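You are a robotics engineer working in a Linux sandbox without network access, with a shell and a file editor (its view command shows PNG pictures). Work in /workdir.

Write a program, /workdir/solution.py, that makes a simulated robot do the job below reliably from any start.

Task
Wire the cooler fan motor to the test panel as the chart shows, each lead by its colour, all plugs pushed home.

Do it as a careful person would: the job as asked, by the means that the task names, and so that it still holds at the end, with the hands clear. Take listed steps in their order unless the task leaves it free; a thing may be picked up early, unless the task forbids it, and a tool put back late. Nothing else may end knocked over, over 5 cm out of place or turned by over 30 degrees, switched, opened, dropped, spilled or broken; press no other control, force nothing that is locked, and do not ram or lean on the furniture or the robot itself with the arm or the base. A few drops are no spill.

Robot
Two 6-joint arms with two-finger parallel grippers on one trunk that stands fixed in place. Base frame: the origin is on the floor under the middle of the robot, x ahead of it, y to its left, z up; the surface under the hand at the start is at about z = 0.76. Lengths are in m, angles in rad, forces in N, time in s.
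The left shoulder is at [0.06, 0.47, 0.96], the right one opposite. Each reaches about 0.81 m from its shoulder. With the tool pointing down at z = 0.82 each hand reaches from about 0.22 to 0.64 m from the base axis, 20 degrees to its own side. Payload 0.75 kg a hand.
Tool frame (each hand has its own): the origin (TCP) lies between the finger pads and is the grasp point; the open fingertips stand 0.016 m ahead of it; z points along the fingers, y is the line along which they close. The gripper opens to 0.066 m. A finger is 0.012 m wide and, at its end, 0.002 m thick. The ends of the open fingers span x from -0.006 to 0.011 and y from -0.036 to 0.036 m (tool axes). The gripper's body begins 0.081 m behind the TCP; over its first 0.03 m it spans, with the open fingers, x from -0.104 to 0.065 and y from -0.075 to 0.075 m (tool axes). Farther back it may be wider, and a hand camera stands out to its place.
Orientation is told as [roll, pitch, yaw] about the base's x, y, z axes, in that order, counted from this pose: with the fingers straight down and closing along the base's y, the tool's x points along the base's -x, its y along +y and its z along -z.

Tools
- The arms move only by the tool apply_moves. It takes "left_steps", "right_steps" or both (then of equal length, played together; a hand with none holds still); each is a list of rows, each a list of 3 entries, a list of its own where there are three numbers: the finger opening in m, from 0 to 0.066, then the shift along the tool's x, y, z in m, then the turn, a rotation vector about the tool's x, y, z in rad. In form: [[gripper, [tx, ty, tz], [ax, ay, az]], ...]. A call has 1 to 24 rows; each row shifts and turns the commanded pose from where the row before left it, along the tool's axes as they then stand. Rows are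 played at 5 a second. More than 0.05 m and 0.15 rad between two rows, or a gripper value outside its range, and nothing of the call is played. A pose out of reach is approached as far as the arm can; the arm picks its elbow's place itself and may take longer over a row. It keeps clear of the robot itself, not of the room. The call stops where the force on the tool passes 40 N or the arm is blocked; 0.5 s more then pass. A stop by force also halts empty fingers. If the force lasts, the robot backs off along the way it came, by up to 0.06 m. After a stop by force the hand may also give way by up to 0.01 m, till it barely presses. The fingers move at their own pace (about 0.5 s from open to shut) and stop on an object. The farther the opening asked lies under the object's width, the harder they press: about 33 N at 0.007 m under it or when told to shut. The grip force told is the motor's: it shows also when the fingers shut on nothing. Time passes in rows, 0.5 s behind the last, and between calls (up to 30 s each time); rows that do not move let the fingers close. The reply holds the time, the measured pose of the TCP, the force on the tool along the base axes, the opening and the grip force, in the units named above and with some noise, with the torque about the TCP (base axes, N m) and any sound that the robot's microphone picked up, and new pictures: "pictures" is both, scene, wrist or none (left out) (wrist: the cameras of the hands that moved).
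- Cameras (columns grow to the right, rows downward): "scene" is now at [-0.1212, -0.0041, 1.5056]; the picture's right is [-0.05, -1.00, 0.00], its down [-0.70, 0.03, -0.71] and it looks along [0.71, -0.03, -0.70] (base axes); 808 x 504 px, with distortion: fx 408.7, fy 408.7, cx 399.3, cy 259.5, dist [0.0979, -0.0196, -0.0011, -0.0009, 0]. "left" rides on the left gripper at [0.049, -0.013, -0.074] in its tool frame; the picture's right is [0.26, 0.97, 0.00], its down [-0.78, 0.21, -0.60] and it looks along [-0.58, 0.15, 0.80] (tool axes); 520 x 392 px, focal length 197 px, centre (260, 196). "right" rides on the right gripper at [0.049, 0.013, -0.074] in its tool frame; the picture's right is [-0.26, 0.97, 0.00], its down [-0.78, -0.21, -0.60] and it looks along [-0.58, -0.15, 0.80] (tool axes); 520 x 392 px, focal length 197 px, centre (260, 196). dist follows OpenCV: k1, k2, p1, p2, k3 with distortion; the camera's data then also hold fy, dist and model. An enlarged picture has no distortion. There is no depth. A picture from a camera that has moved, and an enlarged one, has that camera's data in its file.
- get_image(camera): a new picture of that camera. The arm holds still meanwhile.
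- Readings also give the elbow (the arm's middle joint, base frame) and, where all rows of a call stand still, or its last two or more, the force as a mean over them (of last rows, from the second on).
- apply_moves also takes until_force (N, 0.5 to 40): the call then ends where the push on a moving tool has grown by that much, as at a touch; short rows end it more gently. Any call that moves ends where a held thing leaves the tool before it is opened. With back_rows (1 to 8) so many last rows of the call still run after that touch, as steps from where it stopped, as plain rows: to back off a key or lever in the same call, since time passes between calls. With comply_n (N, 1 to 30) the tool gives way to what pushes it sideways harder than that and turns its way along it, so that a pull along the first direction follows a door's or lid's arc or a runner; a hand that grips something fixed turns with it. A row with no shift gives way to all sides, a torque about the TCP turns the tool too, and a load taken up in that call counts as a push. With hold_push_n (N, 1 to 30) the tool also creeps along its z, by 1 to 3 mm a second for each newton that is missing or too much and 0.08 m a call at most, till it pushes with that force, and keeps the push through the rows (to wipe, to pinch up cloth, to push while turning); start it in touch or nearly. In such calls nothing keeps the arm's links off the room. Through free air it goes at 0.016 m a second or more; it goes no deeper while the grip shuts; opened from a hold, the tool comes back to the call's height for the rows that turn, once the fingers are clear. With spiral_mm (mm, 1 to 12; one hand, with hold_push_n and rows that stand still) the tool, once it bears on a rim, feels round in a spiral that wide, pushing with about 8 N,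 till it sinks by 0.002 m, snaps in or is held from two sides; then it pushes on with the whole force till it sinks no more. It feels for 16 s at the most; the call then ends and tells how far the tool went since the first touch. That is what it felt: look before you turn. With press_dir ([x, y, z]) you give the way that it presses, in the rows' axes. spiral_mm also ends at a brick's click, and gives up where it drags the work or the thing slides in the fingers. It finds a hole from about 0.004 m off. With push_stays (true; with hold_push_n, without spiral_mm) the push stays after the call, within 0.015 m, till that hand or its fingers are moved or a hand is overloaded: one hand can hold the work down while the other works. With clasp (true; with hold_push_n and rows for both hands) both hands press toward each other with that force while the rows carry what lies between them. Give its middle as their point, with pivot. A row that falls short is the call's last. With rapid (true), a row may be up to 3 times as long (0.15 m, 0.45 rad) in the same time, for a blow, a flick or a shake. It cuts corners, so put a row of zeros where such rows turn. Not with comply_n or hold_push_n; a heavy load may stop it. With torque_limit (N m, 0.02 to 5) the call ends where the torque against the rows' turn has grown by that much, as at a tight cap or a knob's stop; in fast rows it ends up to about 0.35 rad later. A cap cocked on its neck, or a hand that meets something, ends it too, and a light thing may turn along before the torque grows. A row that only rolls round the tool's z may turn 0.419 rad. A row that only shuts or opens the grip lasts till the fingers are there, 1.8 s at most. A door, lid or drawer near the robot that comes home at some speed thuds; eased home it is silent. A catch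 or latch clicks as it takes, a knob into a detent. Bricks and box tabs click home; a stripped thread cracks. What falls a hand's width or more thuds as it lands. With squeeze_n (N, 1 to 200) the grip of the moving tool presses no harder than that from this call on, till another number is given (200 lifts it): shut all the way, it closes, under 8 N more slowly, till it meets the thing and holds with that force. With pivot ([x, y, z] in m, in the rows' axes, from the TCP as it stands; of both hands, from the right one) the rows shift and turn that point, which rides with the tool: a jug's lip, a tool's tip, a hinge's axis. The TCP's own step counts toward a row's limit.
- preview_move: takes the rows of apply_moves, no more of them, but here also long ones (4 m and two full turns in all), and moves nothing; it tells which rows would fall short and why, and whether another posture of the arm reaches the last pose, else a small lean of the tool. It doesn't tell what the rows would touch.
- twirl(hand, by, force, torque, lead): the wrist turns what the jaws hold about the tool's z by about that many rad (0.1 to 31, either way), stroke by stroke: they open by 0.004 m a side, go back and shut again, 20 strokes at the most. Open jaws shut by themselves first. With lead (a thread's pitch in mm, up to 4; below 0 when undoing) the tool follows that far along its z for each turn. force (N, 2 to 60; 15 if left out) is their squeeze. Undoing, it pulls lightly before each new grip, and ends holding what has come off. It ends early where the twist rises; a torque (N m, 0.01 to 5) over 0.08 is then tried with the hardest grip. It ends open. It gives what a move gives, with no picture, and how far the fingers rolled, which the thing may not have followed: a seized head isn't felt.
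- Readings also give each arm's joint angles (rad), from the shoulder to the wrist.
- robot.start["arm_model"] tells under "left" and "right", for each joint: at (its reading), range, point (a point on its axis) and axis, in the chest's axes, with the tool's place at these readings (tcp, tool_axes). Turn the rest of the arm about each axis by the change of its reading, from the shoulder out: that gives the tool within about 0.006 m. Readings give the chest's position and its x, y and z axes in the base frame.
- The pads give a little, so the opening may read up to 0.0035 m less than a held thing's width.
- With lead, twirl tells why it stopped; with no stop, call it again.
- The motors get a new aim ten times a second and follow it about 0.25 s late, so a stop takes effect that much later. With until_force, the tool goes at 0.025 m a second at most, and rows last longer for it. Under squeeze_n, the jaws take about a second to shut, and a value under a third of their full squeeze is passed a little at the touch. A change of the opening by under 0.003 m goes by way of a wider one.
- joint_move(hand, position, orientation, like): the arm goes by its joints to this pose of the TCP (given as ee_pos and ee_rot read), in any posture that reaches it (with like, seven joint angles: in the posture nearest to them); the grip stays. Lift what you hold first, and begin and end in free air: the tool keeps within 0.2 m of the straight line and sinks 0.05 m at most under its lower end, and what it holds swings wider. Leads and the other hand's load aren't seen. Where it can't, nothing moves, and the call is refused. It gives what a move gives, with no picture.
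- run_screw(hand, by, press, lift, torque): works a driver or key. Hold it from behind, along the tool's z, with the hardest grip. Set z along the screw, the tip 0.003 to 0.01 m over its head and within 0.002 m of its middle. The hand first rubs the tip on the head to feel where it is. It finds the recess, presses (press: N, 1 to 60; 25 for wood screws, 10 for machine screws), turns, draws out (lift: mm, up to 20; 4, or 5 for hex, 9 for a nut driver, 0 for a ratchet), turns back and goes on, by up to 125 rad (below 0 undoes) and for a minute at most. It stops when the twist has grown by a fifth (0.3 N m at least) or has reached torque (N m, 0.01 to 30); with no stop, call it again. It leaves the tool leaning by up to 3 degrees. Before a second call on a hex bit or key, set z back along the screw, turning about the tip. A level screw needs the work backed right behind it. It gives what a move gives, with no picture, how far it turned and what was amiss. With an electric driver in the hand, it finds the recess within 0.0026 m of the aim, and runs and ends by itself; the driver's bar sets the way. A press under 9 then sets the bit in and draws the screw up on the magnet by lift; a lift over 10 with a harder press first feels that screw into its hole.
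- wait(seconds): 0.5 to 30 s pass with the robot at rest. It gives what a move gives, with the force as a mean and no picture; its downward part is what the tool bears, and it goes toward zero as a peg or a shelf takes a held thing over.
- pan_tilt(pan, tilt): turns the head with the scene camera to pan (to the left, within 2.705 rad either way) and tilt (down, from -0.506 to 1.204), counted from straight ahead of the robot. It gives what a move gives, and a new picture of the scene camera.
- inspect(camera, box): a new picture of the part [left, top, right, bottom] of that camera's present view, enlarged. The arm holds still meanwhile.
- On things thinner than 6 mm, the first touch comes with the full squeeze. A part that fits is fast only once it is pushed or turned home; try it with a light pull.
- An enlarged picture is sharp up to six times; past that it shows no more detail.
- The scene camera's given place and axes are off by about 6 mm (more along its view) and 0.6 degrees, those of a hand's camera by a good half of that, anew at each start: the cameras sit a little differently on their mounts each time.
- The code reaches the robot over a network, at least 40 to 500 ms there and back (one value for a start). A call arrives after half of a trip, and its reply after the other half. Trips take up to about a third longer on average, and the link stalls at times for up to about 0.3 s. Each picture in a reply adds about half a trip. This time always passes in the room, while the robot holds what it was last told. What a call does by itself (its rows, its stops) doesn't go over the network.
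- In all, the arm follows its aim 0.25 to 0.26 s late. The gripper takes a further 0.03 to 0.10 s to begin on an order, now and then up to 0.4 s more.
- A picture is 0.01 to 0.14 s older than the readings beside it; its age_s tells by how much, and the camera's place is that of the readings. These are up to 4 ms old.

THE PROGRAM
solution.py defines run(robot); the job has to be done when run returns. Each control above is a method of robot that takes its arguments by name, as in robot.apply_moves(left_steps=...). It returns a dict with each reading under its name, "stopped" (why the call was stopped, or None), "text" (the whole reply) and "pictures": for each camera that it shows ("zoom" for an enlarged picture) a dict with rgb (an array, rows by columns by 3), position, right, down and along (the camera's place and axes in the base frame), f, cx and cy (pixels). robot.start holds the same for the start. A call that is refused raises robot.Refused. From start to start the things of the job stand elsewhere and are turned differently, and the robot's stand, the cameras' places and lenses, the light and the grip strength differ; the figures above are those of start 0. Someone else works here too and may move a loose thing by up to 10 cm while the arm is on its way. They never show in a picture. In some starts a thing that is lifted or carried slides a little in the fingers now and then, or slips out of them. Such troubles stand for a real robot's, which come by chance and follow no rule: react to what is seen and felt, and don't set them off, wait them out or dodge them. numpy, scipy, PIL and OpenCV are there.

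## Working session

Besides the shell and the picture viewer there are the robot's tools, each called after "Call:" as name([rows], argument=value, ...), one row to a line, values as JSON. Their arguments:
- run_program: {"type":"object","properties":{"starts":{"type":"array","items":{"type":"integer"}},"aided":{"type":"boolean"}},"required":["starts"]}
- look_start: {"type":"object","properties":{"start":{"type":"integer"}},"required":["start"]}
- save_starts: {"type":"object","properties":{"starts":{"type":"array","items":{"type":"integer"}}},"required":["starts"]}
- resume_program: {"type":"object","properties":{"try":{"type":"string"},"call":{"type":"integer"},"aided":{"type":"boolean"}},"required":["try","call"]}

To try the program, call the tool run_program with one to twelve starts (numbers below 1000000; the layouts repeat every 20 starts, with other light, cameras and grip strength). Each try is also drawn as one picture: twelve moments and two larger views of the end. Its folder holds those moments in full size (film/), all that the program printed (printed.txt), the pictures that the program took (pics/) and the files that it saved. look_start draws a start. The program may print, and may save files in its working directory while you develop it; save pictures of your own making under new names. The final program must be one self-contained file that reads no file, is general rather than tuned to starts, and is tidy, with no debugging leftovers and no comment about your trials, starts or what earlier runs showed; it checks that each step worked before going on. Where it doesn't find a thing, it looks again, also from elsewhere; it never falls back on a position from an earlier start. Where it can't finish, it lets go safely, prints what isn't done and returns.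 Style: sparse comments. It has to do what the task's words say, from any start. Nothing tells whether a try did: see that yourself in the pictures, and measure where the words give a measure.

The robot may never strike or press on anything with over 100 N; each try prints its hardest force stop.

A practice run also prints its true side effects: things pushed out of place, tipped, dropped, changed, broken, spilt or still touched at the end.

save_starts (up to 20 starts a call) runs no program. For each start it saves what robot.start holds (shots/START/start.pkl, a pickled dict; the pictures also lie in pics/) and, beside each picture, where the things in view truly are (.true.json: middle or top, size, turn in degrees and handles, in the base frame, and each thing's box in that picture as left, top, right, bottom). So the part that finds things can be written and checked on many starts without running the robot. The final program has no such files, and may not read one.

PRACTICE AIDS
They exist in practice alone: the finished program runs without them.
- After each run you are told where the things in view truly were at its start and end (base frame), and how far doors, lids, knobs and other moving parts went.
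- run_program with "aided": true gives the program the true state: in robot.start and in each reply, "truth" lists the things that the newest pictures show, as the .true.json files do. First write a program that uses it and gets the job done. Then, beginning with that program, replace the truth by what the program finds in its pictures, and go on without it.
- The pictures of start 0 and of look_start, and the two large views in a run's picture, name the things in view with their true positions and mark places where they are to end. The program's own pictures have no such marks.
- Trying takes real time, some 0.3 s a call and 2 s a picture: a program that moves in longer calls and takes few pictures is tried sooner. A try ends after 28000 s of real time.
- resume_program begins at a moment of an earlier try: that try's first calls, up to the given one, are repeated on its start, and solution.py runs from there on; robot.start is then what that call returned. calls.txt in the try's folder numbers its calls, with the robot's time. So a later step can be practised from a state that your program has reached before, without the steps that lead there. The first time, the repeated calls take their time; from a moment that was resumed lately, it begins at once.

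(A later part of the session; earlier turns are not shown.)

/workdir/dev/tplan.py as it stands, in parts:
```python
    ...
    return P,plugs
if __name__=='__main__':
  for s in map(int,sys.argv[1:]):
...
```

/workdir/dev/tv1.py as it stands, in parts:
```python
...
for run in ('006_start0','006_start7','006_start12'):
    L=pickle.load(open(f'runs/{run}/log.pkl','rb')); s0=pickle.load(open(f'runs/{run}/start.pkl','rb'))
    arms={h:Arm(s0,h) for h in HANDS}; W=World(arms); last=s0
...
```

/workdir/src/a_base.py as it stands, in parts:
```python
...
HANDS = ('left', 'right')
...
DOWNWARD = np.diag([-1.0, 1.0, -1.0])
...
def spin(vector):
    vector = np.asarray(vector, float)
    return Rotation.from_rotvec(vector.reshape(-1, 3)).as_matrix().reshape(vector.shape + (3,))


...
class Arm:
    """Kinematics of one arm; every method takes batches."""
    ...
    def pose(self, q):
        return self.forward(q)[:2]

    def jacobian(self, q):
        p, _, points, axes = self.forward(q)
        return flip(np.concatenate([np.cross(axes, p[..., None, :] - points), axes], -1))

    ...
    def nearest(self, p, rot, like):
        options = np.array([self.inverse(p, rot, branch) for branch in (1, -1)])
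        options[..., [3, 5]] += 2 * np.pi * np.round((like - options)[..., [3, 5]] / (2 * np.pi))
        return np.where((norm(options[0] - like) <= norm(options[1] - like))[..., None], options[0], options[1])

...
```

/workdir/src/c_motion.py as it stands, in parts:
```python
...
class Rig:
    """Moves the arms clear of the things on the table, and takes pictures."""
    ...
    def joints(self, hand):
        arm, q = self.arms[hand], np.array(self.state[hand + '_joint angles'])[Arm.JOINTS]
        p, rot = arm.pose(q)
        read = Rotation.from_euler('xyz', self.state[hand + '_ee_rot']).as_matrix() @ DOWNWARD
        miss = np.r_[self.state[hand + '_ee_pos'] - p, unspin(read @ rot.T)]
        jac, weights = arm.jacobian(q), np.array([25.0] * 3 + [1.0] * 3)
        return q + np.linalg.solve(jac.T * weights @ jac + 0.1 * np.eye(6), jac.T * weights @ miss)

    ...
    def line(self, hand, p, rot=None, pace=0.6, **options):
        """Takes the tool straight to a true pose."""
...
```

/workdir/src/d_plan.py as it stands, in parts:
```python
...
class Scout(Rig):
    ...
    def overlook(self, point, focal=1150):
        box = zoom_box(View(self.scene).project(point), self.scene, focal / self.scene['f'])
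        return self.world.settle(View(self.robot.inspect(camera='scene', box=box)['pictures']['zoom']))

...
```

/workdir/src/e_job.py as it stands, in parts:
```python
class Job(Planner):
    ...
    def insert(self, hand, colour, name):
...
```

Call:
run_program(starts=[12,2,0,13], aided=true)

```text
start 12: the program ran to its end; ended at 77 s after 55 calls; force stops 0; side effects: tr yellow lead b is still touched; picture: runs/010_start12/film.png
truly, at the start (base frame, m): red test lead middle [0.364, -0.352, 0.763]; red banana plug middle [0.32, -0.265, 0.766], turned 12.0 degrees; red banana plug middle [0.363, -0.255, 0.766], turned 12.0 degrees; yellow test lead middle [0.341, 0.46, 0.762]; yellow banana plug middle [0.376, 0.323, 0.766], turned 23.0 degrees; yellow banana plug middle [0.416, 0.34, 0.766], turned 23.0 degrees; blue test lead middle [0.53, 0.47, 0.762]; blue banana plug middle [0.497, 0.353, 0.766], turned -6.0 degrees; blue banana plug middle [0.541, 0.349, 0.766], turned -6.0 degrees; black test lead middle [0.493, -0.353, 0.763]; black banana plug middle [0.527, -0.253, 0.766], turned -32.0 degrees; black banana plug middle [0.565, -0.275, 0.766], turned -32.0 degrees; wiring chart middle [0.532, -0.057, 0.926], turned -95.0 degrees; fan test panel middle [0.513, -0.055, 0.797], turned -95.0 degrees; cooler fan motor middle [0.508, 0.198, 0.843], turned -89.0 degrees; binding thread reel middle [0.605, -0.38, 0.785], turned 90.0 degrees
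truly, at the end (base frame, m): red test lead middle [0.364, -0.352, 0.763]; red banana plug middle [0.32, -0.265, 0.766], turned 12.0 degrees; red banana plug middle [0.363, -0.255, 0.766], turned 12.0 degrees; yellow test lead middle [0.286, 0.253, 0.754]; yellow banana plug middle [0.413, 0.271, 0.766], turned 99.0 degrees; yellow banana plug middle [0.424, 0.236, 0.796], turned 180.0 degrees; blue test lead middle [0.53, 0.47, 0.762]; blue banana plug middle [0.497, 0.353, 0.766], turned -6.0 degrees; black test lead middle [0.493, -0.353, 0.763]; black banana plug middle [0.527, -0.253, 0.766], turned -32.0 degrees; black banana plug middle [0.565, -0.275, 0.766], turned -32.0 degrees; cooler fan motor middle [0.508, 0.198, 0.843], turned -89.0 degrees; green motor cover middle [0.675, 0.125, 0.778], turned 90.0 degrees; grey motor cover middle [0.703, 0.255, 0.778], turned 90.0 degrees; fan test panel middle [0.513, -0.055, 0.797], turned -95.0 degrees; wiring chart middle [0.532, -0.057, 0.926], turned -95.0 degrees
Traceback (most recent call last):
  File "solution.py", line 1335, in run
    try: _run(rec)
         ~~~~^^^^^
  File "solution.py", line 1282, in run
    job.work()
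    ~~~~~~~~^^
  File "solution.py", line 1273, in work
    self.advance(todo[0])
    ~~~~~~~~~~~~^^^^^^^^^
  File "solution.py", line 1368, in advance
    _adv(self,colour)
    ~~~~^^^^^^^^^^^^^
  File "solution.py", line 1249, in advance
    self.insert(plan.hand, colour, plan.socket)
    ~~~~~~~~~~~^^^^^^^^^^^^^^^^^^^^^^^^^^^^^^^^
  File "solution.py", line 1320, in g
    try: r = f(*a, **k)
             ~^^^^^^^^^
  File "solution.py", line 1228, in insert
    home = self.push(hand, name, roll)
  File "solution.py", line 1362, in push
    if not home: raise Stop
                 ^^^^^^^^^^
<run_path>.Stop

start 2: the program ran to its end; ended at 87 s after 55 calls; force stops 0; side effects: tr yellow lead b is still touched; picture: runs/010_start2/film.png
truly, at the start (base frame, m): red test lead middle [0.25, -0.328, 0.763]; red banana plug middle [0.247, -0.231, 0.766], turned -13.0 degrees; red banana plug middle [0.29, -0.24, 0.766], turned -13.0 degrees; yellow test lead middle [0.249, 0.434, 0.762]; yellow banana plug middle [0.243, 0.293, 0.766], turned 6.0 degrees; yellow banana plug middle [0.286, 0.298, 0.766], turned 6.0 degrees; blue test lead middle [0.401, 0.42, 0.762]; blue banana plug middle [0.411, 0.299, 0.766], turned 14.0 degrees; blue banana plug middle [0.453, 0.31, 0.766], turned 14.0 degrees; black test lead middle [0.453, -0.386, 0.763]; black banana plug middle [0.387, -0.303, 0.766], turned 26.0 degrees; black banana plug middle [0.426, -0.284, 0.766], turned 26.0 degrees; wiring chart middle [0.41, -0.084, 0.926], turned -90.0 degrees; cooler fan motor middle [0.376, 0.146, 0.843], turned -88.0 degrees; fan test panel middle [0.391, -0.084, 0.797], turned -90.0 degrees; green motor cover middle [0.575, 0.125, 0.778],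 turned 90.0 degrees
truly, at the end (base frame, m): red test lead middle [0.25, -0.328, 0.763]; red banana plug middle [0.247, -0.231, 0.766], turned -13.0 degrees; red banana plug middle [0.29, -0.24, 0.766], turned -13.0 degrees; yellow test lead middle [0.158, 0.202, 0.736]; yellow banana plug middle [0.272, 0.184, 0.766], turned 86.0 degrees; yellow banana plug middle [0.292, 0.183, 0.796], turned -179.0 degrees; blue test lead middle [0.401, 0.42, 0.762]; black test lead middle [0.453, -0.386, 0.763]; black banana plug middle [0.387, -0.303, 0.766], turned 26.0 degrees; black banana plug middle [0.426, -0.284, 0.766], turned 26.0 degrees; cooler fan motor middle [0.376, 0.146, 0.843], turned -88.0 degrees; fan test panel middle [0.391, -0.084, 0.797], turned -90.0 degrees; green motor cover middle [0.575, 0.125, 0.778], turned 90.0 degrees; wiring chart middle [0.41, -0.084, 0.926], turned -90.0 degrees; grey motor cover middle [0.603, 0.255, 0.778], turned 90.0 degrees; oil can middle [0.501, -0.512, 0.853], turned 90.0 degrees
Traceback (most recent call last):
  File "solution.py", line 1335, in run
    try: _run(rec)
         ~~~~^^^^^
  File "solution.py", line 1282, in run
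    job.work()
    ~~~~~~~~^^
  File "solution.py", line 1273, in work
    self.advance(todo[0])
    ~~~~~~~~~~~~^^^^^^^^^
  File "solution.py", line 1368, in advance
    _adv(self,colour)
    ~~~~^^^^^^^^^^^^^
  File "solution.py", line 1249, in advance
    self.insert(plan.hand, colour, plan.socket)
    ~~~~~~~~~~~^^^^^^^^^^^^^^^^^^^^^^^^^^^^^^^^
  File "solution.py", line 1320, in g
    try: r = f(*a, **k)
             ~^^^^^^^^^
  File "solution.py", line 1228, in insert
    home = self.push(hand, name, roll)
  File "solution.py", line 1362, in push
    if not home: raise Stop
                 ^^^^^^^^^^
<run_path>.Stop

start 0: the program ran to its end; ended at 88 s after 55 calls; force stops 0; side effects: tr yellow lead a is still touched; picture: runs/010_start0/film.png
truly, at the start (base frame, m): red test lead middle [0.353, -0.424, 0.763]; red banana plug middle [0.338, -0.328, 0.766], turned -6.0 degrees; red banana plug middle [0.382, -0.332, 0.766], turned -6.0 degrees; yellow test lead middle [0.369, 0.282, 0.762]; yellow banana plug middle [0.346, 0.143, 0.766], turned -1.0 degrees; yellow banana plug middle [0.39, 0.143, 0.766], turned -1.0 degrees; blue test lead middle [0.505, 0.413, 0.762]; blue banana plug middle [0.441, 0.31, 0.766], turned -22.0 degrees; blue banana plug middle [0.482, 0.294, 0.766], turned -22.0 degrees; black test lead middle [0.55, -0.406, 0.763]; black banana plug middle [0.541, -0.3, 0.766], turned -8.0 degrees; black banana plug middle [0.584, -0.306, 0.766], turned -8.0 degrees; cooler fan motor middle [0.495, 0.141, 0.843], turned -86.0 degrees; wiring chart middle [0.535, -0.118, 0.926], turned -89.0 degrees; fan test panel middle [0.515, -0.118, 0.797], turned -89.0 degrees; green motor cover middle [0.675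, 0.075, 0.778], turned 90.0 degrees
truly, at the end (base frame, m): red test lead middle [0.353, -0.424, 0.763]; red banana plug middle [0.338, -0.328, 0.766], turned -6.0 degrees; red banana plug middle [0.382, -0.332, 0.766], turned -6.0 degrees; yellow test lead middle [0.3, -0.042, 0.76]; yellow banana plug middle [0.426, -0.158, 0.78], turned 90.0 degrees; blue test lead middle [0.505, 0.413, 0.762]; blue banana plug middle [0.441, 0.31, 0.766], turned -22.0 degrees; blue banana plug middle [0.482, 0.294, 0.766], turned -22.0 degrees; black test lead middle [0.55, -0.406, 0.763]; black banana plug middle [0.541, -0.3, 0.766], turned -8.0 degrees; black banana plug middle [0.584, -0.306, 0.766], turned -8.0 degrees; fan test panel middle [0.515, -0.118, 0.797], turned -89.0 degrees; wiring chart middle [0.535, -0.118, 0.926], turned -89.0 degrees; cooler fan motor middle [0.495, 0.141, 0.843], turned -86.0 degrees; binding thread reel middle [0.605, -0.43, 0.785], turned 90.0 degrees; green motor cover middle [0.675, 0.075, 0.778], turned 90.0 degrees
Traceback (most recent call last):
  File "solution.py", line 1335, in run
    try: _run(rec)
         ~~~~^^^^^
  File "solution.py", line 1282, in run
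    job.work()
    ~~~~~~~~^^
  File "solution.py", line 1273, in work
    self.advance(todo[0])
    ~~~~~~~~~~~~^^^^^^^^^
  File "solution.py", line 1368, in advance
    _adv(self,colour)
    ~~~~^^^^^^^^^^^^^
  File "solution.py", line 1249, in advance
    self.insert(plan.hand, colour, plan.socket)
    ~~~~~~~~~~~^^^^^^^^^^^^^^^^^^^^^^^^^^^^^^^^
  File "solution.py", line 1320, in g
    try: r = f(*a, **k)
             ~^^^^^^^^^
  File "solution.py", line 1228, in insert
    home = self.push(hand, name, roll)
  File "solution.py", line 1362, in push
    if not home: raise Stop
                 ^^^^^^^^^^
<run_path>.Stop

start 13: the program ran to its end; ended at 99 s after 55 calls; force stops 0; side effects: tr yellow lead b is still touched; picture: runs/010_start13/film.png
truly, at the start (base frame, m): red test lead middle [0.274, -0.39, 0.763]; red banana plug middle [0.269, -0.293, 0.766], turned -12.0 degrees; red banana plug middle [0.312, -0.3, 0.766], turned -12.0 degrees; yellow test lead middle [0.305, 0.463, 0.762]; yellow banana plug middle [0.258, 0.33, 0.766], turned -11.0 degrees; yellow banana plug middle [0.301, 0.322, 0.766], turned -11.0 degrees; blue test lead middle [0.429, 0.456, 0.762]; blue banana plug middle [0.407, 0.337, 0.766], turned -1.0 degrees; blue banana plug middle [0.451, 0.336, 0.766], turned -1.0 degrees; black test lead middle [0.373, -0.346, 0.763]; black banana plug middle [0.364, -0.24, 0.766], turned -8.0 degrees; black banana plug middle [0.407, -0.245, 0.766], turned -8.0 degrees; wiring chart middle [0.426, -0.037, 0.926], turned -86.0 degrees; cooler fan motor middle [0.4, 0.204, 0.843], turned -84.0 degrees; fan test panel middle [0.406, -0.038, 0.797], turned -86.0 degrees; green motor cover middle [0.575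, 0.125, 0.778], turned 90.0 degrees
truly, at the end (base frame, m): red test lead middle [0.274, -0.39, 0.763]; red banana plug middle [0.269, -0.293, 0.766], turned -12.0 degrees; red banana plug middle [0.312, -0.3, 0.766], turned -12.0 degrees; yellow test lead middle [0.183, 0.268, 0.753]; yellow banana plug middle [0.307, 0.229, 0.766], turned 65.0 degrees; yellow banana plug middle [0.314, 0.236, 0.797], turned -172.0 degrees; blue test lead middle [0.429, 0.456, 0.762]; black test lead middle [0.373, -0.346, 0.763]; black banana plug middle [0.364, -0.24, 0.766], turned -8.0 degrees; black banana plug middle [0.407, -0.245, 0.766], turned -8.0 degrees; cooler fan motor middle [0.4, 0.204, 0.843], turned -84.0 degrees; green motor cover middle [0.575, 0.125, 0.778], turned 90.0 degrees; fan test panel middle [0.406, -0.038, 0.797], turned -86.0 degrees; grey motor cover middle [0.603, 0.255, 0.778], turned 90.0 degrees; wiring chart middle [0.426, -0.037, 0.926], turned -86.0 degrees; cardboard sheet middle [0.661, 0.323, 0.762], turned 90.0 degrees
Traceback (most recent call last):
  File "solution.py", line 1335, in run
    try: _run(rec)
         ~~~~^^^^^
  File "solution.py", line 1282, in run
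    job.work()
    ~~~~~~~~^^
  File "solution.py", line 1273, in work
    self.advance(todo[0])
    ~~~~~~~~~~~~^^^^^^^^^
  File "solution.py", line 1368, in advance
    _adv(self,colour)
    ~~~~^^^^^^^^^^^^^
  File "solution.py", line 1249, in advance
    self.insert(plan.hand, colour, plan.socket)
    ~~~~~~~~~~~^^^^^^^^^^^^^^^^^^^^^^^^^^^^^^^^
  File "solution.py", line 1320, in g
    try: r = f(*a, **k)
             ~^^^^^^^^^
  File "solution.py", line 1228, in insert
    home = self.push(hand, name, roll)
  File "solution.py", line 1362, in push
    if not home: raise Stop
                 ^^^^^^^^^^
<run_path>.Stop
```

```bash
cd /workdir; cut -c1-230 runs/010_start12/trace.txt; grep -A30 'approach' runs/010_start0/trace.txt | cut -c1-200
cat > dev/lg.py <<'E'
import pickle,cv2,numpy as np,sys
def load(run):
    import glob
    d=glob.glob(f'/workdir/runs/{run}')[0] if '_' in run else None
    s,L=pickle.load(open(d+'/log.pkl','rb')); return s,L
def pic(L,i):
    p=list(L[i-1][2]['pictures'].values())[0]; return cv2.imdecode(p['rgb'],1)[:,:,::-1].copy()
def mont(ims,cols,w,out='/workdir/pics/a.png'):
    h=max(int(i.shape[0]*w/i.shape[1]) for i,_ in ims); T=[]
    for i,t in ims:
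        c=np.zeros((h,w,3),np.uint8); j=cv2.resize(i,(w,int(i.shape[0]*w/i.shape[1])),interpolation=cv2.INTER_AREA); c[:j.shape[0]]=j; cv2.putText(c,str(t),(3,14),0,0.5,(0,255,0),1); T.append(c)
    while len(T)%cols: T.append(T[0]*0)
    cv2.imwrite(out,np.vstack([np.hstack(T[k:k+cols]) for k in range(0,len(T),cols)]))
if __name__=='__main__':
    cols,w=int(sys.argv[1]),int(sys.argv[2]); ims=[]
    for a in sys.argv[3:]:
        if '_' in a: s,L=load(a); name=a[9:]
        elif '-' in a:
            lo,hi=map(int,a.split('-')); ims+=[(pic(L,i),f'{name}:{i}') for i in range(lo,min(hi,len(L))+1) if not isinstance(L[i-1][2],str) and L[i-1][2]['pictures']]
        else: ims.append((pic(L,int(a)),f'{name}:{a}'))
    mont(ims,cols,w)
E
python3 dev/lg.py 6 330 010_start12 34-55 010_start0 34-55 010_start13 34-55
```

```text
   0 > look ()
   6   locate ((view, view, view)) -> True
   6 > calibrate (left)
   8   sight (view, 3) -> {4 uF,2.5 uF,N,COM}
  10   sight (view, 3) -> {START,COM,RUN,2.5 uF,OUT,IN,L,N,4 uF}
  12   sight (view, 3) -> {RUN,START,COM,N,4 uF,2.5 uF,IN,OUT,L}
  12   fingertip ((view, view, view), 1) -> ([0.0084 0.0334 0.016 ], [318.3375 172.3669], 0.6814139)
  12   fingertip ((view, view, view), -1) -> ([ 0.0084 -0.0334  0.016 ], [185.5473 140.0498], 0.71941596)
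  13 > calibrate (right)
  15   sight (view, 3) -> {IN,OUT,L}
  17   sight (view, 3) -> {N,4 uF,COM,L,2.5 uF,OUT,START,IN}
  19   sight (view, 3) -> {IN,L,4 uF,2.5 uF,OUT,N}
  19   fingertip ((view, view, view), 1) -> ([0.0084 0.0334 0.016 ], [324.4742 132.825 ], 0.85430723)
  19   fingertip ((view, view, view), -1) -> ([ 0.0084 -0.0334  0.016 ], [192.8983 167.0211], 0.88042575)
  20 > look ()
  23   locate ((view, view, view)) -> True
  23   loose_plugs (yellow, (view, view, view)) -> (Plug([410.  343.6 765.7],[ 0.4  -0.91  0.  ],0.90), Plug([369.7 326.1 765.7],[ 0.41 -0.91  0.  ],0.88))
  23   choose (yellow, (Plug([410.  343.6 765.7],[ 0.4  -0.91  0.  ],0.90), Plug([369.7 326.1 765.7],[ 0.41 -0.91  0.  ],0.88))) -> Plan(0.5 left t16 s0 Plug([410.  343.6 765.7],[ 0.4  -0.91  0.  ],0.90) RUN)
  23 > pick (yellow, Plan(0.5 left t16 s0 Plug([410.  343.6 765.7],[ 0.4  -0.91  0.  ],0.90) RUN))
  25   spot (left, yellow, Plug([410.  343.6 765.7],[ 0.4  -0.91  0.  ],0.90), 0.0250) -> Plug([413.9 340.7 765.7],[ 0.4  -0.92 -0.  ],0.89)
  27   spot (left, yellow, Plug([413.9 340.7 765.7],[ 0.4  -0.92 -0.  ],0.89), 0.0120) -> Plug([414.5 341.1 765.7],[ 0.4  -0.91  0.  ],0.88)
  28   ! stopped in row 4 (left hand): the force on the tool changed by as much as was asked; the commanded pose now li None 
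  28   touch_down (left, [0.4132 0.344  0.7784], R) -> -0.0006
  31   held_plug (view, yellow, Plug([ 0.4  0.  13.1],[-0.96  0.    0.28],1.00)) -> Plug([ 1.  -0.8  9.8],[-0.95  0.03  0.31],0.92)
  31 > insert (left, yellow, RUN)
  31   approach (left, RUN) -> (0.0000, [ 0.7474  0.0659  2.0465 -0.267   0.8343  0.9711])
  34   sight (view, 1) -> {N,COM,START}
  36   held_plug (view, yellow, Plug([ 1.  -0.8  9.8],[-0.95  0.03  0.31],0.92)) -> Plug([0.7 0.1 9.6],[-0.94  0.02  0.34],1.00)
  36   fit_disc (view, [0.4396 0.2368 0.8   ], [-0.02    0.9998  0.    ], 0.0070) -> ([0.4396 0.2374 0.8021], 0.8500)
  38   held_plug (view, yellow, Plug([0.7 0.1 9.6],[-0.94  0.02  0.34],1.00)) -> Plug([0.8 0.2 9.6],[-0.94  0.02  0.34],1.00)
  38   fit_disc (view, [0.4411 0.236  0.8   ], [-0.0179  0.9998  0.    ], 0.0040) -> ([0.4411 0.2361 0.8004], 0.6000)
  39      front tip [-3.7 -1.4 -0.9] F [-6.3  5.3  1.1] heard None
  40      2 tip [-0.1  0.2 -0.1] F [-6.7  3.9  1.7] heard None
  41      6 tip [ 2.2  0.  -0.1] F [-10.7   6.7   5.8] heard None
  43      10 tip [ 5.  -0.1 -0.1] F [-13.4   7.8   6.4] heard None
  44      14 tip [ 5.4 -0.4 -1.3] F [-16.5   8.    8.4] heard None
  46      18 tip [ 5.8 -0.3 -2.9] F [-19.9   9.1   8.6] heard None
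  47      22 tip [ 6.7 -0.5 -5.3] F [-23.3  10.5   8.9] heard None
  49      26 tip [ 7.5 -0.7 -6.6] F [-25.6  11.9   9.7] heard None
  50      30 tip [ 8.7 -0.9 -8.2] F [-29.4  13.2  10.4] heard None
  52      34 tip [10.9 -0.8 -9.6] F [-30.1  13.9  10.1] heard None
  53      38 tip [ 13.3  -1.  -10.5] F [-31.3  14.2   9.2] heard None
  54      42 tip [ 16.5  -0.9 -11.6] F [-31.5  13.9   7.3] heard None
  55      relax tip [ 16.4   0.1 -11.3] F [-0.9  2.   2.4] heard None
  31   approach (left, OUT) -> (-0.5236, [ 1.1656  0.8345  0.905  -0.3081  0.7431  1.4098])
  34   sight (view, 1) -> {L,IN,2.5 uF,4 uF,OUT}
  36   held_plug (view, yellow, Plug([-0.3 -0.6 11.8],[-0.9   0.01  0.43],0.85)) -> Plug([-0.5  0.1 10.9],[-0.88  0.01  0.47],1.00)
  36   fit_disc (view, [ 0.4501 -0.1381  0.8   ], [-0.0106  0.9999  0.    ], 0.0070) -> ([ 0.4501 -0.136   0.8003], 0.5750)
  38   held_plug (view, yellow, Plug([-0.5  0.1 10.9],[-0.88  0.01  0.47],1.00)) -> Plug([-0.8  0.1 11. ],[-0.89  0.01  0.46],1.00)
  38   fit_disc (view, [ 0.4503 -0.1379  0.8   ], [-0.0098  1.      0.    ], 0.0040) -> ([ 0.4503 -0.1376  0.8003], 0.4000)
  39      front tip [-4.8 -2.1 -0.2] F [-5.3 10.3  2.8] heard None
  40      2 tip [-2.1 -1.4 -0.1] F [-7.7 15.   2.2] heard None
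  41      6 tip [-2.1 -4.  -0.7] F [-10.   16.2   3.5] heard None
  43      10 tip [-1.9 -5.4 -1.4] F [-9.2 15.5  2.6] heard None
  44      14 tip [-2.  -7.7 -2. ] F [-11.3  17.8   3.2] heard None
  46      18 tip [-1.7 -8.8 -2.5] F [-11.7  16.3   3.4] heard None
  47      22 tip [ -1.6 -10.4  -3. ] F [-12.5  17.4   3.3] heard None
  49      26 tip [ -1.4 -13.1  -3.8] F [-13.3  20.6   2.7] heard None
  50      30 tip [ -1.3 -14.1  -3.9] F [-14.5  19.2   4.1] heard None
  52      34 tip [ -1.2 -16.5  -4.8] F [-16.7  20.7   4.3] heard None
  53      38 tip [ -0.8 -18.6  -5.4] F [-17.2  22.4   4.2] heard None
  54      42 tip [ -0.8 -21.   -6. ] F [-18.5  21.6   3.7] heard None
  55      relax tip [ -2.3 -16.9 -20.3] F [  8.7 -18.5  -4.3] heard None
```

View /workdir/pics/a.png

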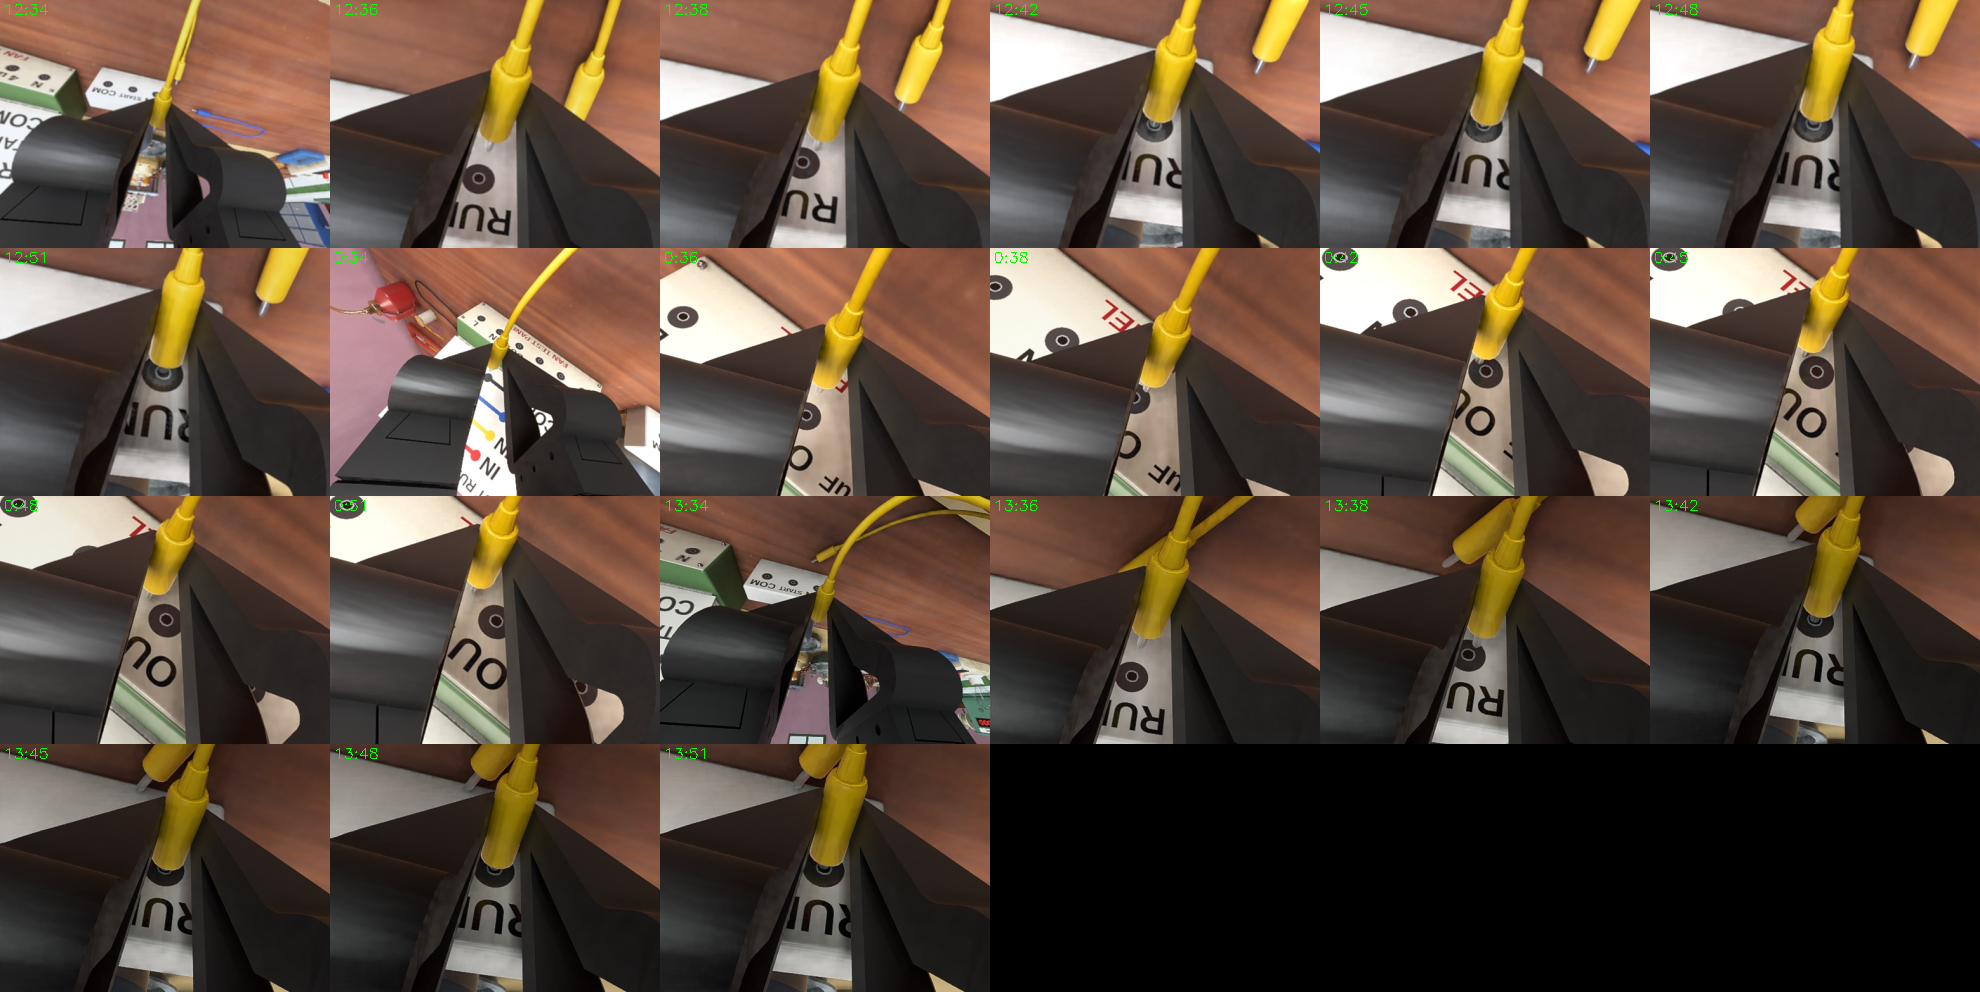

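```bash
cd /workdir; cat > dev/tk.py <<'E'
import sys; sys.path.insert(0,'dev'); from lg import *
exec(''.join(open('src/'+f).read() for f in ('a_base.py','b_vision.py','c_motion.py')))
np.set_printoptions(precision=3,suppress=True,linewidth=190)
for run in sys.argv[1:]:
    s,L=load(run)
    class R: start=s
    rig=Rig(R); h='left'; a=rig.arms[h]; p,rot=np.array(s[h+'_ee_pos']),Rotation.from_euler('xyz',s[h+'_ee_rot']).as_matrix()@DOWNWARD
    X=[];Y=[]
    for i,(n,k,r) in enumerate(L,1):
        if n!='apply_moves' or h+'_steps' not in k: continue
        rig.state=r; q=rig.joints(h)
        if i==39: p,rot=a.pose(q)
        if i<=39: continue
        for g,t,w in k[h+'_steps']: p=p+rot@t; rot=rot@spin(w)
        qc=a.nearest(p,rot,q); tau=a.jacobian(q).T@np.r_[r[h+'_force'],r[h+'_moment']]
        pl=[t for t in r['truth'] if t['name']=='yellow banana plug' and t['centre'][2]>0.775]
        if i<55: X.append(qc-q); Y.append(tau)
        print(i,(qc-q)*1e3,tau,[(t['centre'],t['yaw'],t['tilt']) for t in pl],r[h+'_gripper_width'])
    X=np.array(X);Y=np.array(Y); print(run,'K',np.array([-np.polyfit(X[:,j],Y[:,j],1)[0] for j in range(6)]),'corr',np.array([np.corrcoef(X[:,j],Y[:,j])[0,1] for j in range(6)]))
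E
python3 dev/tk.py 010_start12 010_start2 010_start0 010_start13
```

```text
40 [-4.793  4.393 -3.96   7.154  6.513 -9.441] [ 0.283  0.295  2.56   0.236  1.119 -0.054] [([0.418, 0.236, 0.8], 168.0, 95)] 0.0098
41 [ -8.093   6.942  -8.438   8.929   6.729 -14.539] [ 0.199 -0.808  3.371  0.269  1.785 -0.027] [([0.42, 0.236, 0.8], 168.0, 95)] 0.0098
43 [-10.211   7.424  -7.378   4.247   0.292 -13.618] [ 0.349 -0.674  4.322  0.448  2.243  0.027] [([0.423, 0.236, 0.8], 169.0, 94)] 0.0098
44 [-16.699   8.017 -10.545   0.7    -7.591 -16.373] [ 1.008 -1.096  4.872  0.636  2.596  0.025] [([0.423, 0.236, 0.799], 176.0, 96)] 0.0098
46 [-21.858   9.136 -17.858   0.783  -8.38  -20.866] [ 1.408 -0.607  6.25   0.923  3.183  0.058] [([0.423, 0.236, 0.798], 178.0, 99)] 0.0099
47 [-26.93    5.668 -18.812  -3.252 -15.438 -25.186] [ 1.635 -0.105  7.686  1.199  3.857  0.103] [([0.424, 0.235, 0.797], 180.0, 102)] 0.0099
49 [-32.009   6.217 -23.231  -4.832 -19.382 -29.486] [1.689 0.006 8.582 1.294 4.359 0.099] [([0.424, 0.235, 0.796], -179.0, 105)] 0.0099
50 [-36.291   5.119 -26.155  -7.262 -23.688 -33.72 ] [2.058 0.337 9.972 1.574 5.017 0.13 ] [([0.424, 0.235, 0.795], -177.0, 107)] 0.0099
52 [-38.46    3.717 -27.565  -8.198 -27.623 -33.719] [ 1.922  0.663 10.469  1.622  5.277  0.143] [([0.424, 0.235, 0.795], -177.0, 108)] 0.0099
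53 [-40.728   4.242 -31.93   -6.437 -26.068 -35.212] [ 2.054  1.231 11.125  1.739  5.51   0.179] [([0.424, 0.235, 0.795], -177.0, 107)] 0.01
54 [-38.865   1.936 -29.438 -18.447 -30.874 -23.354] [ 2.236  2.034 11.555  1.694  5.588  0.105] [([0.424, 0.236, 0.795], -180.0, 107)] 0.01
55 [ 3.454 -8.014  8.788 -2.117 -0.47   1.549] [-0.554 -0.837  0.07  -0.014  0.229  0.066] [([0.424, 0.236, 0.796], 180.0, 106)] 0.0098
010_start12 K [ 56.053 410.202 326.856  67.609 115.496   7.647] corr [-0.978 -0.918 -0.988 -0.915 -0.988 -0.953]
40 [ -4.834  -1.27    1.231   9.594 -10.155  -9.879] [-0.212 -0.803  1.677  0.148  1.33   0.025] [([0.286, 0.183, 0.8], -171.0, 94)] 0.0098
41 [-10.869   2.141  -3.882   8.432  -9.756 -16.939] [ 0.176 -0.068  2.735  0.318  1.574 -0.039] [([0.287, 0.183, 0.8], -172.0, 94)] 0.0098
43 [-16.828   3.634  -6.214   3.454 -10.155 -23.554] [ 0.886 -0.907  3.564  0.639  1.974  0.   ] [([0.288, 0.183, 0.8], -176.0, 95)] 0.0098
44 [-23.037   0.745  -7.573   2.301 -11.847 -29.622] [ 0.774 -0.2    4.394  0.846  2.182  0.081] [([0.29, 0.183, 0.799], 176.0, 97)] 0.0098
46 [-27.829  -0.928  -9.267  -0.249 -12.056 -29.297] [ 1.357 -0.27   5.653  1.237  2.658  0.114] [([0.291, 0.183, 0.798], 176.0, 99)] 0.0099
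47 [-36.098   2.159 -15.006  -3.407 -12.672 -34.115] [ 1.859 -0.03   6.02   1.445  2.616  0.107] [([0.291, 0.183, 0.798], 176.0, 100)] 0.0099
49 [-44.088  -0.493 -16.852  -7.738 -16.022 -39.045] [2.514 0.107 7.036 1.792 3.066 0.127] [([0.291, 0.182, 0.797], 177.0, 103)] 0.0099
50 [-48.272   1.816 -20.488 -22.837 -17.056 -26.967] [2.747 0.67  8.419 2.06  3.541 0.148] [([0.292, 0.183, 0.797], 178.0, 103)] 0.0099
52 [-54.092   0.78  -23.169 -26.697 -19.732 -28.426] [3.044 1.375 9.921 2.38  4.056 0.149] [([0.292, 0.182, 0.796], -180.0, 105)] 0.0101
53 [-57.111  -2.323 -23.461 -25.118 -21.336 -30.432] [3.74  1.04  9.774 2.548 4.02  0.147] [([0.292, 0.182, 0.796], -178.0, 106)] 0.0102
54 [-60.144  -3.349 -26.053 -24.642 -20.838 -34.581] [ 3.562  1.245 10.225  2.492  4.285  0.115] [([0.292, 0.183, 0.796], -178.0, 106)] 0.0101
55 [ 4.212 -8.056  6.801  0.058 -1.118 -3.699] [ 0.15  -2.093 -1.201 -0.077 -0.049  0.016] [([0.292, 0.183, 0.796], -179.0, 106)] 0.01
010_start2 K [ 69.677 160.636 328.676  59.461 223.99    5.568] corr [-0.992 -0.437 -0.99  -0.968 -0.969 -0.71 ]
40 [-3.967  3.463 -5.63   0.336 -0.835  0.369] [-0.408  0.68   2.883  0.057  2.104 -0.057] [([0.427, -0.143, 0.8], 95.0, 92)] 0.01
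41 [-10.155  -0.55    2.727  -6.143  -8.111   3.171] [ 0.621  0.066  2.773  0.233  2.206 -0.009] [([0.427, -0.146, 0.8], 94.0, 92)] 0.01
43 [-15.988   0.412  -0.366  -3.959  -9.076  -1.268] [ 0.346  0.679  2.986  0.218  2.304 -0.001] [([0.427, -0.147, 0.799], 94.0, 92)] 0.01
44 [-22.012   0.62   -2.202  -5.482  -7.942  -2.239] [0.851 0.605 3.281 0.313 2.569 0.015] [([0.427, -0.149, 0.799], 94.0, 92)] 0.01
46 [-27.34    4.052  -9.308  -4.334  -7.517  -6.784] [1.585 0.338 2.931 0.412 2.38  0.04 ] [([0.427, -0.15, 0.798], 93.0, 92)] 0.01
47 [-34.535   7.779 -20.02    6.805  -0.007 -29.614] [1.702 0.673 3.291 0.446 2.641 0.03 ] [([0.427, -0.152, 0.798], 93.0, 91)] 0.01
49 [-40.12    6.435 -19.66    3.718   1.488 -24.951] [1.095 1.536 4.122 0.414 3.194 0.047] [([0.427, -0.155, 0.797], 93.0, 91)] 0.01
50 [-45.507  12.72  -31.081   5.29    3.295 -29.855] [2.328 0.47  3.366 0.561 2.902 0.054] [([0.427, -0.156, 0.797], 92.0, 91)] 0.01
52 [-50.928  11.391 -29.916   1.216   2.162 -30.253] [3.23  0.649 3.638 0.716 3.166 0.056] [([0.427, -0.158, 0.796], 92.0, 91)] 0.01
53 [-56.169  10.439 -28.147  -1.425  -1.185 -30.178] [2.926 0.978 3.908 0.732 3.482 0.109] [([0.427, -0.16, 0.796], 91.0, 91)] 0.01
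54 [-61.859  10.949 -30.34   -2.988  -0.581 -31.008] [4.056 1.321 3.945 0.929 3.476 0.111] [([0.428, -0.162, 0.795], 91.0, 91)] 0.01
55 [  4.805 -25.542  -3.919   4.734   3.79   -2.248] [ 0.865 -0.072 -2.44   0.115 -2.52   0.053] [([0.426, -0.158, 0.781], 90.0, 90)] 0.01
010_start0 K [ 66.52  -35.326  27.178 -10.109 -67.126   2.663] corr [-0.946  0.409 -0.763  0.174  0.617 -0.803]
40 [-4.676  1.961  2.28  -1.144 -8.64  -4.407] [-0.164  0.213  2.47   0.26   1.145 -0.017] [([0.308, 0.235, 0.8], -168.0, 93)] 0.0101
41 [-10.294   3.452  -1.51   -2.111  -7.451 -10.44 ] [ 0.627 -0.732  2.88   0.515  1.385  0.026] [([0.309, 0.235, 0.8], -169.0, 94)] 0.0101
43 [-16.314   6.008  -5.21   -2.449  -9.62  -13.339] [ 0.463 -0.134  3.004  0.492  1.374 -0.024] [([0.311, 0.235, 0.8], -169.0, 94)] 0.0101
44 [-22.974   8.975  -9.608  -3.219 -11.71  -15.601] [ 1.04  -0.504  3.904  0.807  1.788  0.038] [([0.312, 0.235, 0.8], -168.0, 94)] 0.0101
46 [-31.483   7.506 -13.179  -4.252 -12.929 -22.313] [ 1.901 -0.888  4.616  1.132  1.984  0.024] [([0.313, 0.235, 0.799], -174.0, 96)] 0.0101
47 [-39.735   6.907 -16.987  -8.961 -14.49  -27.143] [2.13  0.549 6.614 1.493 2.416 0.026] [([0.313, 0.235, 0.798], -176.0, 98)] 0.0101
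49 [-47.589   5.827 -19.    -16.333 -19.691 -29.985] [2.454 0.25  7.466 1.798 2.892 0.093] [([0.313, 0.235, 0.798], -176.0, 100)] 0.0102
50 [-55.262   5.657 -23.583 -16.225 -20.507 -34.819] [3.434 0.484 7.952 2.125 3.162 0.066] [([0.314, 0.235, 0.797], -176.0, 102)] 0.0102
52 [-61.433   7.135 -29.43  -19.169 -18.96  -37.178] [3.79  0.553 8.69  2.362 3.444 0.098] [([0.314, 0.235, 0.797], -175.0, 104)] 0.0102
53 [-64.168   7.839 -33.36  -21.952 -17.844 -33.702] [4.003 1.051 9.14  2.445 3.397 0.058] [([0.314, 0.235, 0.796], -174.0, 104)] 0.0102
54 [-67.601   7.085 -36.344 -18.409 -18.293 -38.759] [4.179 1.628 9.965 2.53  3.603 0.014] [([0.314, 0.236, 0.797], -173.0, 104)] 0.0102
55 [  1.975  -7.256   6.052  12.819   1.389 -16.362] [ 0.011 -0.75  -0.95   0.086 -0.484  0.1  ] [([0.314, 0.236, 0.797], -172.0, 104)] 0.0101
010_start13 K [ 67.619 -56.026 210.304 102.708 183.409   2.269] corr [-0.992  0.148 -0.98  -0.972 -0.944 -0.675]
```

```bash
cd /workdir; cat > dev/tk2.py <<'E'
import sys; sys.path.insert(0,'dev'); from lg import *
exec(''.join(open('src/'+f).read() for f in ('a_base.py','b_vision.py','c_motion.py')))
np.set_printoptions(precision=3,suppress=True,linewidth=190)
im=np.full((700,1800,3),255,np.uint8); cols=[(0,0,255),(0,160,0),(255,0,0),(0,0,0),(200,0,200)]
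for c,run in zip(cols,sys.argv[1:]):
    s,L=load(run)
    class R: start=s
    rig=Rig(R)
    for h in HANDS:
        a=rig.arms[h]; p,rot=a.pose(a.at); seg=0
        for i,(n,k,r) in enumerate(L,1):
            if n!='apply_moves' or h+'_steps' not in k: continue
            rig.state=r; q=np.array(r[h+'_joint angles'])[Arm.JOINTS]
            for g,t,w in k[h+'_steps']: p=p+rot@t; rot=rot@spin(w)
            if r['stopped']:
                p,rot=a.pose(q); seg+=1; continue
            qc=a.nearest(p,rot,q); tau=a.jacobian(q).T@np.r_[r[h+'_force'],r[h+'_moment']]
            for j in range(6):
                x0,y0=300+600*(j%3),175+350*(j//3); cv2.line(im,(x0-290,y0),(x0+290,y0),(200,200,200)); cv2.line(im,(x0,y0-170),(x0,y0+170),(200,200,200))
                cv2.circle(im,(int(x0+(qc-q)[j]*4000),int(y0+tau[j]*[35,35,15,60,28,600][j])),3,c,-1 if seg else 1)
cv2.imwrite('pics/a.png',im)
E
python3 dev/tk2.py 010_start12 010_start2 010_start0 010_start13
```

```text
(no output)
```

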